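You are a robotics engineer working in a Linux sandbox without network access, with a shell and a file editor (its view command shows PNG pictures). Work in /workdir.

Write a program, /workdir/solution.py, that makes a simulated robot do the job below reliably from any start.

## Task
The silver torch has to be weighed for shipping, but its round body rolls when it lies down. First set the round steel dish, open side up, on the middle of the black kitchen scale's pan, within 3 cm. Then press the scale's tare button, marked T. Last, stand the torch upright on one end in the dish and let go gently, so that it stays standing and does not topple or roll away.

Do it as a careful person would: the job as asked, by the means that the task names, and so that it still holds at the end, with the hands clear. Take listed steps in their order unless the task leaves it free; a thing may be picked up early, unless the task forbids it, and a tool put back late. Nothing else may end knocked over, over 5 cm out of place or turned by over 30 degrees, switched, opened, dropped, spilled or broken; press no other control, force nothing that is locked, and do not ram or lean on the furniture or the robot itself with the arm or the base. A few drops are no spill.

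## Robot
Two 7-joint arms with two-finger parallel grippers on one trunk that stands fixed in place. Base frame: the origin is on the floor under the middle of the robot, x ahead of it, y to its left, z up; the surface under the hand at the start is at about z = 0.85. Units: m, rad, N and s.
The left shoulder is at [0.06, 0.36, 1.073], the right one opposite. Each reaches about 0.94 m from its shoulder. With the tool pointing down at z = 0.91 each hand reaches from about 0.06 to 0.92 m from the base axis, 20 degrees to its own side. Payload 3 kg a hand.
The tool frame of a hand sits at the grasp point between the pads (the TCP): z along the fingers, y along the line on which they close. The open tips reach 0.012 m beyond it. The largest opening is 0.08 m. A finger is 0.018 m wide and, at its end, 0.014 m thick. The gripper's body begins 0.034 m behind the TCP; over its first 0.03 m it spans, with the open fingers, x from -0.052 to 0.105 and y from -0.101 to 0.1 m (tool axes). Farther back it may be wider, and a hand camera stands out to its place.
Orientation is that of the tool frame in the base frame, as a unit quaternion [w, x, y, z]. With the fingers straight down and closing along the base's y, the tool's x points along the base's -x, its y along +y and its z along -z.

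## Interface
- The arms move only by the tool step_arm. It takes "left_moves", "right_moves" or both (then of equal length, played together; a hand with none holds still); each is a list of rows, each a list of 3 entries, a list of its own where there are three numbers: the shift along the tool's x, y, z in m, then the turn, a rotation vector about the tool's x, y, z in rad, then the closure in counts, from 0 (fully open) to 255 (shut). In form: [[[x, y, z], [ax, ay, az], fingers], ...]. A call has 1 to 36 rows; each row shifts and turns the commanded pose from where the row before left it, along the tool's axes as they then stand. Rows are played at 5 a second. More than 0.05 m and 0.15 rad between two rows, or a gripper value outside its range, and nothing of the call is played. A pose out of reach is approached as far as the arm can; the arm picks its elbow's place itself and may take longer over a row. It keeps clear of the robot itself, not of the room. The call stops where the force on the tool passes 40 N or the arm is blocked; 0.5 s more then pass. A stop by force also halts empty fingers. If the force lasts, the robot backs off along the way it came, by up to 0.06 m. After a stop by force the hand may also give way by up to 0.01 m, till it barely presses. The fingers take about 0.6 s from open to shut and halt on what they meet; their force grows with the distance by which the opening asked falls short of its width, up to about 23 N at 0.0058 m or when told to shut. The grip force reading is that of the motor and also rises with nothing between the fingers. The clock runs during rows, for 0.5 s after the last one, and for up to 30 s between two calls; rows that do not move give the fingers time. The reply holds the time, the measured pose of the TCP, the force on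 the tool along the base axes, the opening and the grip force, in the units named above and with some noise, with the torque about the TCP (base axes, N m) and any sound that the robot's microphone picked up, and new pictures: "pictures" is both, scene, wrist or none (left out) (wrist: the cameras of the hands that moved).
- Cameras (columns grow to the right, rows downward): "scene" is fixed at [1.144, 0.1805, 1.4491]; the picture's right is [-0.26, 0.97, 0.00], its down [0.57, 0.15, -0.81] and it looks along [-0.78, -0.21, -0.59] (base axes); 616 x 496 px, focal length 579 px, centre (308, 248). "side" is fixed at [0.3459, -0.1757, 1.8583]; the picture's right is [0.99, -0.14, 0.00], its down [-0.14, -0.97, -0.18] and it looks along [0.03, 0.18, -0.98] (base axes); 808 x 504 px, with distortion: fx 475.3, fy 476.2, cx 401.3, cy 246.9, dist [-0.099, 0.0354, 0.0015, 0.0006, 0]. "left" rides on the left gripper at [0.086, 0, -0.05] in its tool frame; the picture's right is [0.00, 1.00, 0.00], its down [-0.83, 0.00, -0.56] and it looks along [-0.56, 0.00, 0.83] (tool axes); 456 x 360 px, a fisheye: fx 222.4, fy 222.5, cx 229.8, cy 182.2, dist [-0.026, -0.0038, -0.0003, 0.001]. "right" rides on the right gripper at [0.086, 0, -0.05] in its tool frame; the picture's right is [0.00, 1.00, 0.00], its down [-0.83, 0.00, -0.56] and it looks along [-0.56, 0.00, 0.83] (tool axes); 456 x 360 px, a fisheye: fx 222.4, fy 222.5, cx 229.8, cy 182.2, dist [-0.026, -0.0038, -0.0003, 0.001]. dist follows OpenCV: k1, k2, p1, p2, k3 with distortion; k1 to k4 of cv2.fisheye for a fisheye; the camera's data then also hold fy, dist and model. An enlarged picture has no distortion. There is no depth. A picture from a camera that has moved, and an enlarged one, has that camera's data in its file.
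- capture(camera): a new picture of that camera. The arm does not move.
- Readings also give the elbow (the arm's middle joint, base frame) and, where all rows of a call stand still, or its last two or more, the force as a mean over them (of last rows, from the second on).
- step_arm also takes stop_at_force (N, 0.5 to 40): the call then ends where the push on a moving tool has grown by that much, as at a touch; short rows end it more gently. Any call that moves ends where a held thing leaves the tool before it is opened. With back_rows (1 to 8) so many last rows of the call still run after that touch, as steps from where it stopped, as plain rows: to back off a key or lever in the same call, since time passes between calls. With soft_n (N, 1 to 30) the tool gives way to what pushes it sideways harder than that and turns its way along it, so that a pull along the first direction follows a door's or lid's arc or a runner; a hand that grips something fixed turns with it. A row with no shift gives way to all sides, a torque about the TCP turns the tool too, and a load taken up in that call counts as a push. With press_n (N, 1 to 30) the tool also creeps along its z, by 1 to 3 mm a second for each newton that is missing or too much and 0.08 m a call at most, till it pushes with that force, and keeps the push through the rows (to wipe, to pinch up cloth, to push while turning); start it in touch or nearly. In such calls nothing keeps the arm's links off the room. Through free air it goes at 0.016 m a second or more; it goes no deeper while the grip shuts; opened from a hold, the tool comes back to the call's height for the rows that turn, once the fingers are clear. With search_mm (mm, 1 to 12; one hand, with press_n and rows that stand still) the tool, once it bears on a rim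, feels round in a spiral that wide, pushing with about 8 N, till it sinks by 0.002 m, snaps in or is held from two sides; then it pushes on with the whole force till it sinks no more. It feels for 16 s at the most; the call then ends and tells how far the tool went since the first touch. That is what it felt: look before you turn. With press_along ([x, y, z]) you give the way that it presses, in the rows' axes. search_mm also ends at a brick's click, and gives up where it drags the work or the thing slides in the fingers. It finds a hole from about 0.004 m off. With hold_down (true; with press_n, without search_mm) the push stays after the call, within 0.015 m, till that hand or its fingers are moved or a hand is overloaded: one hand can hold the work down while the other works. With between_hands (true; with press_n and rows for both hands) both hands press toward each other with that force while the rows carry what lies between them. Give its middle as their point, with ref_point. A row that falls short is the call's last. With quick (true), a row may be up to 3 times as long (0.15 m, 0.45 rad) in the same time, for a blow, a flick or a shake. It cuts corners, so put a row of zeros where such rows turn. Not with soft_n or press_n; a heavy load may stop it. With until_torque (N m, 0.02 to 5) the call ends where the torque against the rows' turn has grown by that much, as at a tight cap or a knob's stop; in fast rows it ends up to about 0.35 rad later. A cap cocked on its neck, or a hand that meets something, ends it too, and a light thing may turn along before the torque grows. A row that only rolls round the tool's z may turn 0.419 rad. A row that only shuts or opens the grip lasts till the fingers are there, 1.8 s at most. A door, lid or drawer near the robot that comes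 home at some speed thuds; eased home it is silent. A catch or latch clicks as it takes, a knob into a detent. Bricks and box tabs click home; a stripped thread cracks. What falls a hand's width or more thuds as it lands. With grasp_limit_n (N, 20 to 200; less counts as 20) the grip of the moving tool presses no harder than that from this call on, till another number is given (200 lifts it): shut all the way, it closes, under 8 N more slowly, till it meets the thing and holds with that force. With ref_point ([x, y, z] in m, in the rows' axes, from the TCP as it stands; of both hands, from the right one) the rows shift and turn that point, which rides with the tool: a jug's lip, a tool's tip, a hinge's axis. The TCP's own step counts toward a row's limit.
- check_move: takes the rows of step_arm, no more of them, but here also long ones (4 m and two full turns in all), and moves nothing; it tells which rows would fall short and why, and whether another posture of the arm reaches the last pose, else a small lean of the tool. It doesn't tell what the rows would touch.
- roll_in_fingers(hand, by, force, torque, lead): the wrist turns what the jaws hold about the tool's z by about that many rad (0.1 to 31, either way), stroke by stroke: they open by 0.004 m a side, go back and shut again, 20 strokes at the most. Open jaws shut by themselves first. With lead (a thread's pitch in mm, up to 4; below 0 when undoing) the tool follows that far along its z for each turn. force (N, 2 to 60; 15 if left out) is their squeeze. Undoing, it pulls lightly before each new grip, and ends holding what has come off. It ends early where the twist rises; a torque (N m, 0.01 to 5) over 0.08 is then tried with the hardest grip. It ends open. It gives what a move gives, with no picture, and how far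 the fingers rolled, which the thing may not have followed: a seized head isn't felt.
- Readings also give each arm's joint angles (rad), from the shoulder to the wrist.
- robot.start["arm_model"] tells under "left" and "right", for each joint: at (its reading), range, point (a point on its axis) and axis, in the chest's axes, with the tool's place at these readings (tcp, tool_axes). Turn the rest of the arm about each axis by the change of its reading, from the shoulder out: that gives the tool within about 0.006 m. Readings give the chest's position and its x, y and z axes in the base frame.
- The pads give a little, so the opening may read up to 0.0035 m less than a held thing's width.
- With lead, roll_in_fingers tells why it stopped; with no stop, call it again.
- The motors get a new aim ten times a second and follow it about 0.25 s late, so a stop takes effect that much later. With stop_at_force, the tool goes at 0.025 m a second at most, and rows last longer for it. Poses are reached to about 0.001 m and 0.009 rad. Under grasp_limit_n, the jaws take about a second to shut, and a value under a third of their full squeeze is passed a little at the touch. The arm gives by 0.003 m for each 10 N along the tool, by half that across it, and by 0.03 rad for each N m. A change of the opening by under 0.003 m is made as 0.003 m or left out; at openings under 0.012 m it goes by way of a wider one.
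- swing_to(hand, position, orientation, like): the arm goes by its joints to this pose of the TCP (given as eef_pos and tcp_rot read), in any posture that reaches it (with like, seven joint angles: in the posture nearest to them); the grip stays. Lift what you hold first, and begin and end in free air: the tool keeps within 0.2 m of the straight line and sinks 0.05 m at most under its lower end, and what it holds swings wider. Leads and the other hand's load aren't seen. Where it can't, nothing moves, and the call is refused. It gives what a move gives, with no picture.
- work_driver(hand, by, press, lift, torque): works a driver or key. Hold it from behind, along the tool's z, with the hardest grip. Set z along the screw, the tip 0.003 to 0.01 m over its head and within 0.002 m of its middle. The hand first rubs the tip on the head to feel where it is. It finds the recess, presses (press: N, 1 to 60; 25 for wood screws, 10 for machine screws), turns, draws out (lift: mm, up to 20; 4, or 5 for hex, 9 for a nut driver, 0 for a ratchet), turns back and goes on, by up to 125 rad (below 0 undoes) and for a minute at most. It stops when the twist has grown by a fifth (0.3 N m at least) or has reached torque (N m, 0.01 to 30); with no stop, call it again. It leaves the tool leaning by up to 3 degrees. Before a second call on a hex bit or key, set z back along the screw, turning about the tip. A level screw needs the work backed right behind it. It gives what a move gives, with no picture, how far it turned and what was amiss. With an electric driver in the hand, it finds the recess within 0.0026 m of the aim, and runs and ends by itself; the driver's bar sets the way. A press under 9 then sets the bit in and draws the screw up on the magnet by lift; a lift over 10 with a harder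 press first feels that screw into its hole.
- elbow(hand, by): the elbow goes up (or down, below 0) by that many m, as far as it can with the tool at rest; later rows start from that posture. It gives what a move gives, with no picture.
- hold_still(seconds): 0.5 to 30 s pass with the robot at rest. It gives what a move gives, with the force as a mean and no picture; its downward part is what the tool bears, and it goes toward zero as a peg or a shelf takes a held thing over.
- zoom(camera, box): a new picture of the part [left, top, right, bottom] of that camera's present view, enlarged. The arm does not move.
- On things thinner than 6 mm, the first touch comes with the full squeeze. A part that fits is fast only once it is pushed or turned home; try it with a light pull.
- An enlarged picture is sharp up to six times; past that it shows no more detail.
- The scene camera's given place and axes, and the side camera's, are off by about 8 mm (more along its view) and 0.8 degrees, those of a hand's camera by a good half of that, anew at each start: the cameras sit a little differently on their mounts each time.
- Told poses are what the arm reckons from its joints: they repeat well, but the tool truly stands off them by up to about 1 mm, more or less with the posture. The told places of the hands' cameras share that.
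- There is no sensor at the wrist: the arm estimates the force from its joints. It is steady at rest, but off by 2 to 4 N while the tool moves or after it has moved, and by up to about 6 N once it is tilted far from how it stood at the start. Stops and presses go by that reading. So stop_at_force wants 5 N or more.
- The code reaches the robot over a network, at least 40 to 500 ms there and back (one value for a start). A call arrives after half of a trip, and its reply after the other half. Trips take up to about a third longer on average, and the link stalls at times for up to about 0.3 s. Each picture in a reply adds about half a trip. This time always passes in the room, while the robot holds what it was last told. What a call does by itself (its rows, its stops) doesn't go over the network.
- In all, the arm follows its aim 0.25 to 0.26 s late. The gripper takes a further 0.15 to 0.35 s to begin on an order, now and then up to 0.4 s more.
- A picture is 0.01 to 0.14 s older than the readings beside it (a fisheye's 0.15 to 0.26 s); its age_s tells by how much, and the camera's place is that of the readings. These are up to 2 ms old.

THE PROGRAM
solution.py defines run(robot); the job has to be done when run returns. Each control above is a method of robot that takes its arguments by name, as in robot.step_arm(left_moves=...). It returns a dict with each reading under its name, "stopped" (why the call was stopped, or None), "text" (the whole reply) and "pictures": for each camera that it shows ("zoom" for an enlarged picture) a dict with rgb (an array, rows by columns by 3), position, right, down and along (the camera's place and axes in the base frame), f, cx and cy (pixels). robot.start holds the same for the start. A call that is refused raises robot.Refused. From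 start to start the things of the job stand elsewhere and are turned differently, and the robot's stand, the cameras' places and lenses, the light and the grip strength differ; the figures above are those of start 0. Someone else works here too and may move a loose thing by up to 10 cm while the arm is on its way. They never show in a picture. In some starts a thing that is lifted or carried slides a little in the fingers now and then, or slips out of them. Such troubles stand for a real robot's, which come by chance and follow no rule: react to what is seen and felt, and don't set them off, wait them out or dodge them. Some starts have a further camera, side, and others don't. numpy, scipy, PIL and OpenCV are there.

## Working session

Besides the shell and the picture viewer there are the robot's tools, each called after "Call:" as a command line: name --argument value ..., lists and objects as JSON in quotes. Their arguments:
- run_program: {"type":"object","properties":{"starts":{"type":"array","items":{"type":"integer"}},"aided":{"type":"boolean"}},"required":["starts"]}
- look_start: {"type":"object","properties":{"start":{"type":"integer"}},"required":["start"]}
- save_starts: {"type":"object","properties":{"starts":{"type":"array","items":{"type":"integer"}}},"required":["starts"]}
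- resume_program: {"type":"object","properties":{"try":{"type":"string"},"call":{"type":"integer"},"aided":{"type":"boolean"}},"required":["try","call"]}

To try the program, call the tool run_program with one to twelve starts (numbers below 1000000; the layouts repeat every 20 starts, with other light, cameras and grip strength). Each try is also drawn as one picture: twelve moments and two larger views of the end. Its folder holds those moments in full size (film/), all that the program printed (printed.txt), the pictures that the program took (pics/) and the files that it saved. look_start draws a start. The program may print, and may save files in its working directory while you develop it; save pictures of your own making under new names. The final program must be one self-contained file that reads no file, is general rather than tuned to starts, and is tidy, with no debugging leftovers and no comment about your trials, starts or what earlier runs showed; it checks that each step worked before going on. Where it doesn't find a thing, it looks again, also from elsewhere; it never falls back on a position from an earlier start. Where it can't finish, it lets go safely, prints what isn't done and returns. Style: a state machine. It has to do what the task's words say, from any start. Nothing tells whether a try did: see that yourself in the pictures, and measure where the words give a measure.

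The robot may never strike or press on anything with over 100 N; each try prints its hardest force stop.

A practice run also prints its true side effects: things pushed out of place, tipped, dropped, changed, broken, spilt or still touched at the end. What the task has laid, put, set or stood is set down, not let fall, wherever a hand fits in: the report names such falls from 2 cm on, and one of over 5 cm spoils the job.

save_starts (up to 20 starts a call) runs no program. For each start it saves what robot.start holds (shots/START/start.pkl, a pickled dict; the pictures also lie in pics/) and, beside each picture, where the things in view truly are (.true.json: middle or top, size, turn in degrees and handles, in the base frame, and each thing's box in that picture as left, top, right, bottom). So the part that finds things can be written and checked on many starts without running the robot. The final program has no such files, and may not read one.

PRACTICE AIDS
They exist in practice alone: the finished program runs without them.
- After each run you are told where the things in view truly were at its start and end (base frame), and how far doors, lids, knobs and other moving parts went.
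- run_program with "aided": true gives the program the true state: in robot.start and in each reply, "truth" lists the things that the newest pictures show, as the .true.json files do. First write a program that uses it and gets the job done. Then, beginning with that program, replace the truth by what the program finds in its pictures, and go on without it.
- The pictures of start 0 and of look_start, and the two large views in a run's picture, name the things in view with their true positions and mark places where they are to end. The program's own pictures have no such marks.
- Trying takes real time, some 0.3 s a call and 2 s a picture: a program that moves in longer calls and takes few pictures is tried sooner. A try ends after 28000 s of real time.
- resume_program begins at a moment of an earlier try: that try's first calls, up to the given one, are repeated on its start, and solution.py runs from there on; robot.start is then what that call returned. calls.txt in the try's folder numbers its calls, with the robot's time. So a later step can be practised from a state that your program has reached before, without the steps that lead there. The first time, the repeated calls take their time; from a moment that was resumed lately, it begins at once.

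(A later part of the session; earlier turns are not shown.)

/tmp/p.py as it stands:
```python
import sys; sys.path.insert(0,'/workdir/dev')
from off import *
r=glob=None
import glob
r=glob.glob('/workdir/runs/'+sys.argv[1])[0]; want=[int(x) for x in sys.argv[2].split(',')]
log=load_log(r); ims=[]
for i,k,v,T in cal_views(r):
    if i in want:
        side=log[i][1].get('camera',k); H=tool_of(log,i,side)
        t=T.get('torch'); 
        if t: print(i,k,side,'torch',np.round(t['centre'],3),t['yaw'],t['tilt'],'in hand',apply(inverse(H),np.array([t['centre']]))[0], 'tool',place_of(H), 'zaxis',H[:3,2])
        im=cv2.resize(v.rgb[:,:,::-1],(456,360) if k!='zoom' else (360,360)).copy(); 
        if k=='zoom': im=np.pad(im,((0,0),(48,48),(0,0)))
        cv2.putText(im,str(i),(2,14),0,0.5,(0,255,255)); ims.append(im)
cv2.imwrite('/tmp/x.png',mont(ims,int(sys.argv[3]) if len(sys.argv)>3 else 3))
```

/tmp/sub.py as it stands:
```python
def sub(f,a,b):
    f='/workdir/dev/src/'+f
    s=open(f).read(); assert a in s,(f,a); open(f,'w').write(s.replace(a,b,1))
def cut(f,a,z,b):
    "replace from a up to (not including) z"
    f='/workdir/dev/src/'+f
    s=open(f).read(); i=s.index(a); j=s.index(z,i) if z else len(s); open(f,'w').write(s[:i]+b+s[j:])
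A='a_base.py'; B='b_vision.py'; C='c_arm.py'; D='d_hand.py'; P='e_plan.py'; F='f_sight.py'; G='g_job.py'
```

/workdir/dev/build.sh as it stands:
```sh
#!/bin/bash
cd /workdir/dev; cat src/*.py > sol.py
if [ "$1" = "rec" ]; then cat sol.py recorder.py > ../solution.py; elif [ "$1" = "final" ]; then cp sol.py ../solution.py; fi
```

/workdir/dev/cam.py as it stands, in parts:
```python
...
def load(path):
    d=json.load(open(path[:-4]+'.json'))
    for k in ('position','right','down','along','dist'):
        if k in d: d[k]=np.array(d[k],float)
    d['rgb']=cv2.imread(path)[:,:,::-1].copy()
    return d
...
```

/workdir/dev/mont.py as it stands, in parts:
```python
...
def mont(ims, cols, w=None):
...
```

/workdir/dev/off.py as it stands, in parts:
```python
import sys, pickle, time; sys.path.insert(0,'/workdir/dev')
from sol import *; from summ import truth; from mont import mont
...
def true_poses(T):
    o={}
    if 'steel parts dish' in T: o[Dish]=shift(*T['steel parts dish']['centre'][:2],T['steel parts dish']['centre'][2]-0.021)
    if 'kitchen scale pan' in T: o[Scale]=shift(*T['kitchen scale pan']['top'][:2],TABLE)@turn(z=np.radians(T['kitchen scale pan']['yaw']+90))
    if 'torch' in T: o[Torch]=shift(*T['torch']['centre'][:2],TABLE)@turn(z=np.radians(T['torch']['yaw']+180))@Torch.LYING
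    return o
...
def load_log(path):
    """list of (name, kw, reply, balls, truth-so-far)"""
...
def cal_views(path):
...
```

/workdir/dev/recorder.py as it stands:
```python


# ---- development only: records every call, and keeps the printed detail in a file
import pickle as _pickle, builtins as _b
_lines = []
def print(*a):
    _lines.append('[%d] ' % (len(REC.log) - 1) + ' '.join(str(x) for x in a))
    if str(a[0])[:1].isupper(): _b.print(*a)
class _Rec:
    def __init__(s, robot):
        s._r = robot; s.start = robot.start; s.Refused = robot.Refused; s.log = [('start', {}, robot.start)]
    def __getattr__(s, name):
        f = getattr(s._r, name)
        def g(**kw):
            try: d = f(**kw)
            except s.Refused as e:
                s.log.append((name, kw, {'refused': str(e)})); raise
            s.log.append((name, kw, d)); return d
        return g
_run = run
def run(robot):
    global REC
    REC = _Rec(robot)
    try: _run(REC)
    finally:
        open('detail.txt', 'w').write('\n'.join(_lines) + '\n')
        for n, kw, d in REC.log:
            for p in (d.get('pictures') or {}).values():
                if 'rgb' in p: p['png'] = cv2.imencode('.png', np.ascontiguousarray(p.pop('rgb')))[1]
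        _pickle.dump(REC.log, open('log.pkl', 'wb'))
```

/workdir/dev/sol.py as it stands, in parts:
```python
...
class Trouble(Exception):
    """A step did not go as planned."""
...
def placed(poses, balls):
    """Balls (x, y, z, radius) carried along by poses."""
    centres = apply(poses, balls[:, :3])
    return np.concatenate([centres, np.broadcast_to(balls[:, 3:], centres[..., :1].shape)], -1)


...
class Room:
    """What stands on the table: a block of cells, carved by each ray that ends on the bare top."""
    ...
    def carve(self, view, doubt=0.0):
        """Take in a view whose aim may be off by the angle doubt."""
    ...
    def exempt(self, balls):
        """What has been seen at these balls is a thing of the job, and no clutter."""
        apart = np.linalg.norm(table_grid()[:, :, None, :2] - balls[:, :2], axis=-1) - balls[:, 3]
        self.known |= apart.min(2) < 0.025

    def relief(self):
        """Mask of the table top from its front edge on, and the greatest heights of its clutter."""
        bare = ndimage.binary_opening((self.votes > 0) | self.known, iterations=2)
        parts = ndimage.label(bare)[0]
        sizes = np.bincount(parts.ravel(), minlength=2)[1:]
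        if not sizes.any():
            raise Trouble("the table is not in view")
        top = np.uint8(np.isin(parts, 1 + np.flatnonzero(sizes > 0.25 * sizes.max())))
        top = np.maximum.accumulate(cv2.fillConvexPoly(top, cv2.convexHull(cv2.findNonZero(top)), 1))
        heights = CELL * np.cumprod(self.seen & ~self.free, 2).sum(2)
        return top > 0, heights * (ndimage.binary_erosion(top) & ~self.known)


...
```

View /workdir/runs/015_start61/film.png

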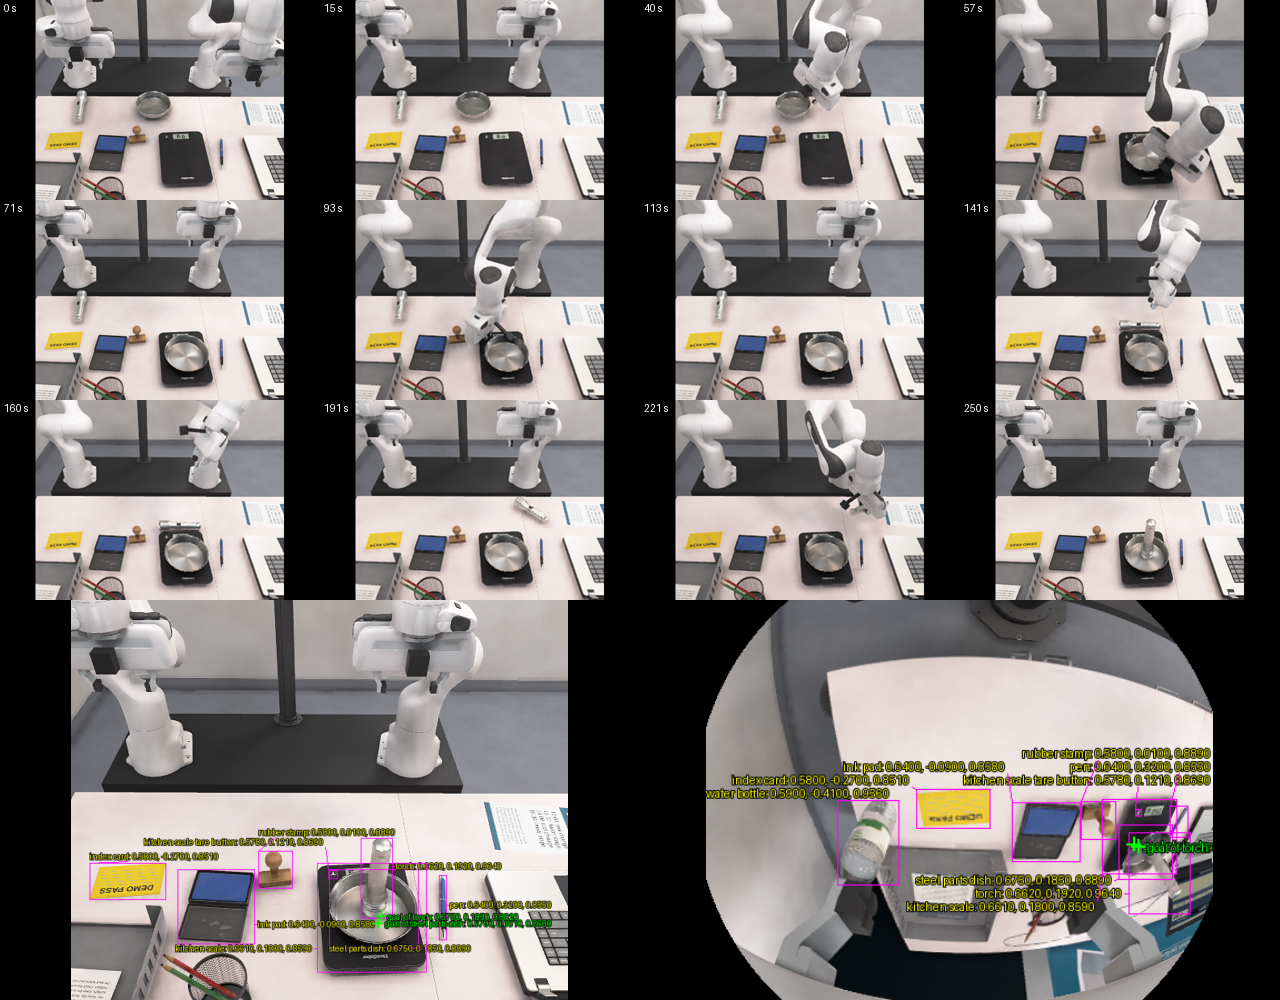

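```bash
cd /workdir; head -32 runs/015_start44/detail.txt | cut -c1-120; head -30 runs/015_start53/detail.txt | cut -c1-120; python /tmp/p.py 015_start44 3,4,8,9,10,23 3
```

```text
[0] -- survey
[7] fit scale 0.88 [0.729 0.185 0.85 ] 0.0
[8] fit dish 0.83 [0.457 0.102 0.85 ] 0.0
[9] fit torch 0.21 [0.512 0.593 0.869] 1.61
[9] loose torch 0.18 [0.483 0.567 0.897] 1.12
[10] fit torch 0.33 [0.451 0.488 0.869] 1.61
[11] fit torch 0.28 [0.449 0.537 0.869] 1.61
[11] loose torch 0.36 [0.464 0.554 0.905] 1.09
[11] loose torch 0.32 [0.482 0.563 0.9  ] 1.17
[12] fit torch 0.12 [0.709 0.669 0.869] 1.61
[12] loose torch 0.15 [0.698 0.655 0.879] 1.44
[12] loose torch 0.12 [0.67  0.617 0.904] 1.73
[13] fit torch 0.18 [0.425 0.02  0.869] 1.61
[13] loose torch 0.12 [0.383 0.051 0.884] 1.94
[14] fit torch 0.17 [0.704 0.437 0.869] 1.61
[14] loose torch 0.21 [0.703 0.43  0.884] 1.91
[14] loose torch 0.19 [0.709 0.44  0.876] 0.92
[14] Setback in survey: the torch was not found
[14] -- recover
[14] -- survey
[20] fit scale 0.91 [0.728 0.185 0.85 ] 0.0
[21] fit dish 0.9 [0.456 0.102 0.85 ] 0.0
[22] fit torch 0.27 [0.495 0.578 0.869] 1.61
[22] loose torch 0.34 [0.517 0.577 0.88 ] 1.49
[22] loose torch 0.34 [0.512 0.562 0.892] 1.17
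[22] loose torch 0.34 [0.517 0.577 0.88 ] 1.5
[23] fit torch 0.53 [ 0.479 -0.161  0.869] 1.61
[24] glyphs 2
[24] -- choose
[24] -- approach
[24] plan [np.float64(41.3), np.float64(42.2)] [ 0.5 -0.5 -0.3  2.4  0.2  1.2  0.2] [0.002 0.066 0.031] [(0.57, 0.23, 0.
[27] -- close_in
[0] -- survey
[8] fit scale 0.84 [0.68  0.083 0.85 ] 0.0
[9] fit dish 0.77 [0.391 0.077 0.85 ] 0.0
[10] fit torch 0.61 [ 0.465 -0.223  0.869] 1.61
[11] glyphs 2
[11] -- choose
[11] -- approach
[11] plan [np.float64(45.3), np.float64(45.4)] [ 0.3 -0.2  0.1  2.1  0.3  1.4 -0.5] [0.041 0.052 0.031] [(0.53, 0.22, 0.
[14] -- close_in
[16] fit dish 0.5 [0.391 0.077 0.85 ] 0.0
[16] track [0.5, 0.56] [array([0.391, 0.077, 0.85 ]), array([0.391, 0.078, 0.85 ])]
[19] fit dish 0.28 [0.422 0.035 0.85 ] 0.0
[19] loose dish 0.23 [0.4   0.09  0.875] 0.14
[19] track [0.28, 0.14] [array([0.422, 0.035, 0.85 ]), array([0.393, 0.067, 0.85 ])]
[20] fit dish 0.14 [0.394 0.06  0.85 ] 0.0
[20] loose dish 0.08 [0.4   0.077 0.868] 0.06
[20] loose dish 0.22 [0.394 0.079 0.864] 0.08
[20] track [0.14, 0.16] [array([0.394, 0.06 , 0.85 ]), array([0.393, 0.06 , 0.85 ])]
[20] Setback in close_in: the dish was not found
[20] -- recover
[20] -- survey
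[29] fit scale 0.87 [0.678 0.082 0.85 ] 0.0
[30] fit dish 0.31 [0.432 0.017 0.85 ] 0.0
[30] loose dish 0.37 [0.435 0.02  0.86 ] 0.13
[31] fit dish 0.79 [0.432 0.016 0.85 ] 0.0
[32] fit torch 0.44 [ 0.463 -0.223  0.869] 1.61
[32] loose torch 0.5 [ 0.462 -0.225  0.876] 1.38
[33] fit torch 0.12 [ 0.935 -0.11   0.869] 1.61
[33] loose torch 0.15 [ 0.941 -0.109  0.885] 1.75
[33] loose torch 0.2 [ 0.946 -0.087  0.888] 2.03
4 left left torch [ 0.483 -0.161  0.872] -2.0 0 in hand [-0.086 -0.41   0.297] tool [0.4  0.25 1.17] zaxis [-0.004  0.    -1.   ]
8 zoom left torch [ 0.483 -0.161  0.872] -2.0 0 in hand [-0.086 -0.41   0.297] tool [0.4  0.25 1.17] zaxis [-0.004  0.    -1.   ]
9 zoom left torch [ 0.483 -0.161  0.872] -2.0 0 in hand [-0.086 -0.41   0.297] tool [0.4  0.25 1.17] zaxis [-0.004  0.    -1.   ]
10 zoom left torch [ 0.483 -0.161  0.872] -2.0 0 in hand [-0.086 -0.41   0.297] tool [0.4  0.25 1.17] zaxis [-0.004  0.    -1.   ]
23 zoom right torch [ 0.483 -0.161  0.872] -2.0 0 in hand [0.038 0.009 0.317] tool [ 0.52 -0.17  1.19] zaxis [ 0.002  0.    -1.   ]
```

View /tmp/x.png

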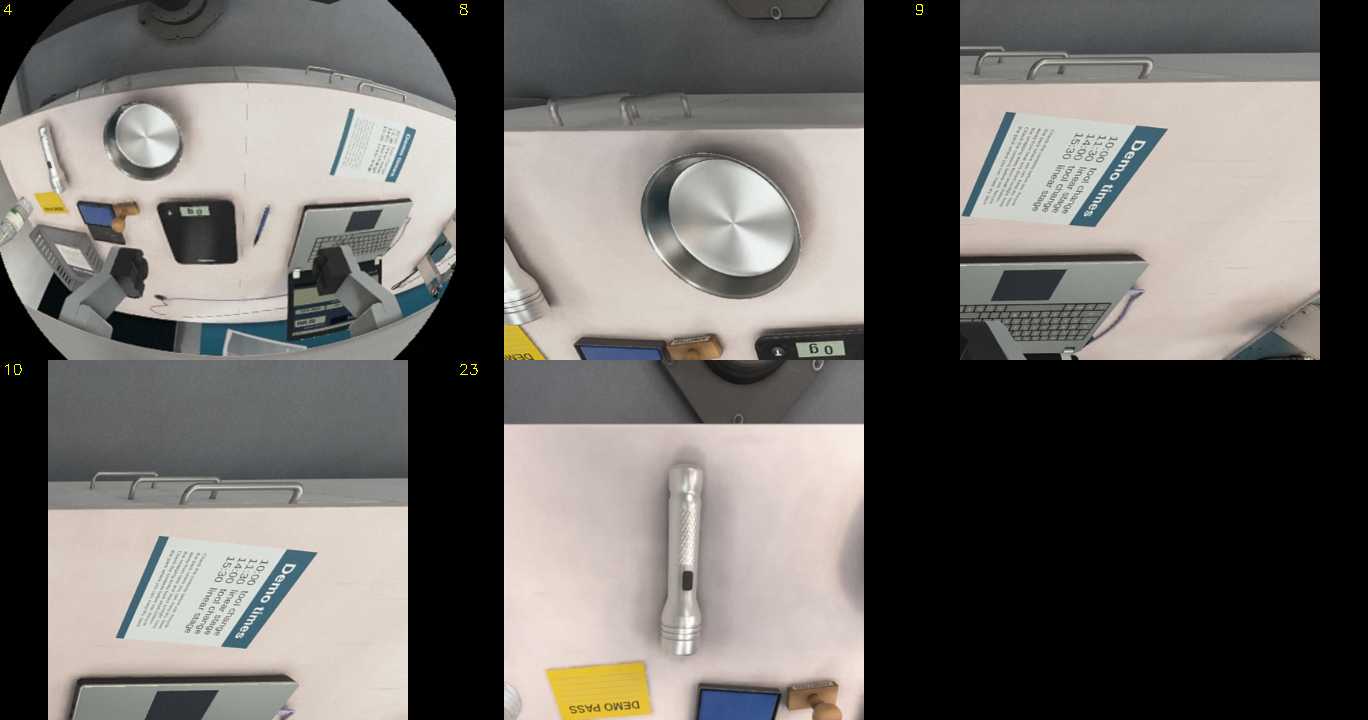

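```bash
cd /workdir/dev; cat > /tmp/mk2.py <<'E'
"cache votes after the first overview"
import sys; sys.path.insert(0,'/workdir/dev')
from off import *
import glob,os
C=pickle.load(open('/tmp/T.pkl','rb')) if os.path.exists('/tmp/T.pkl') else {}
for r in sorted(glob.glob('/workdir/runs/0*')):
    n=r.split('/')[-1]
    if n in C or n[:3]<'009' or not os.path.exists(r+'/log.pkl'): continue
    log=load_log(r); first=next((i for i,l in enumerate(log) if l[0]=='zoom'),None)
    if first is None: continue
    import off; off.load_log=lambda p:log[:first]
    room=Room()
    for i,k,v,T in off.cal_views(r): room.carve(v)
    off.load_log=load_log
    C[n]=(room.votes,room.seen[...,0],{k.NAME:v for k,v in true_poses(log[first][4]).items()})
pickle.dump(C,open('/tmp/T.pkl','wb'))
E
python /tmp/mk2.py; cat > /tmp/m8.py <<'E'
import sys; sys.path.insert(0,'/workdir/dev')
from off import *
ims=[]; used=set()
for n,(votes,seen,P) in sorted(pickle.load(open('/tmp/T.pkl','rb')).items(),reverse=True):
    if n[4:] in used: continue
    used.add(n[4:]); room=Room(); room.votes=votes
    for th in(Scale,Dish):
        if th.NAME in P: room.exempt(placed(P[th.NAME],th.BALLS))
    top=room.relief()[0]; im=np.zeros(top.shape+(3,),np.uint8); im[...,1]=(votes>0)*200; im[...,0]=top*160; im[...,2]=(votes==0)*150
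    im=cv2.resize(im[::-1,::-1],None,fx=2,fy=2,interpolation=0); cv2.putText(im,n[9:],(2,14),0,0.5,(255,255,255)); ims.append(np.pad(im,((2,2),(2,2),(0,0)),constant_values=255))
cv2.imwrite('/tmp/x.png',mont(ims,5))
E
python /tmp/m8.py
```

```text
(no output)
```

View /tmp/x.png

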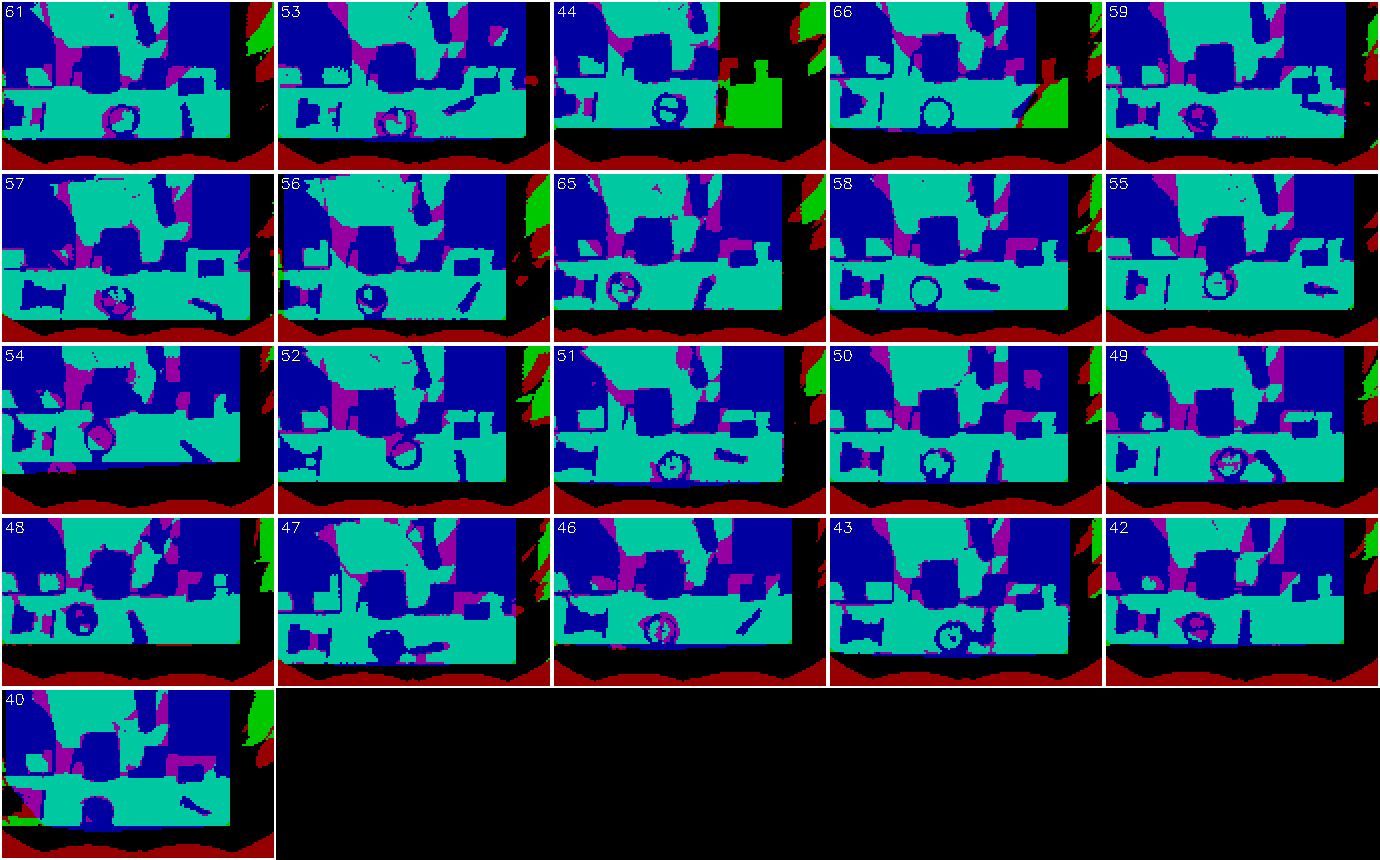

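```bash
cd /workdir/dev; cat > /tmp/e3.py <<'E'
from sub import *
cut(B,"        bare = ndimage.binary_opening((self.votes","        top = np.maximum.accumulate",'''        bare = ndimage.binary_opening(self.votes > 0, iterations=2)
        if not bare.any():
            raise Trouble("the table is not in view")
        parts = ndimage.label(ndimage.binary_dilation(bare, iterations=5))[0]
        top = np.uint8(bare & (parts == np.bincount(parts[bare]).argmax()))
''')
E
python /tmp/e3.py; ./build.sh; python /tmp/m8.py
```

```text
(no output)
```

View /tmp/x.png

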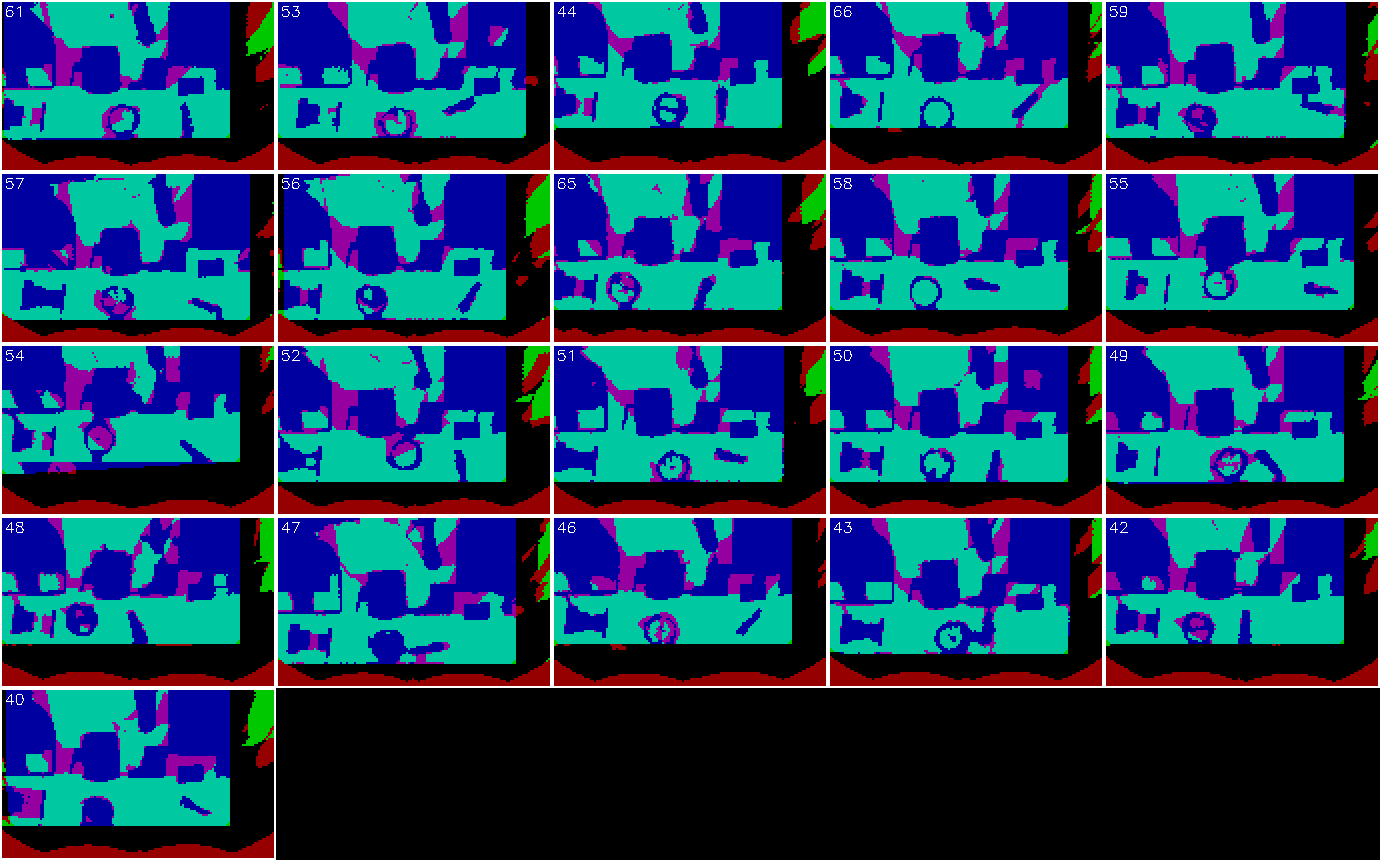

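```bash
cd /workdir/dev; ./build.sh rec
```

```text
(no output)
```

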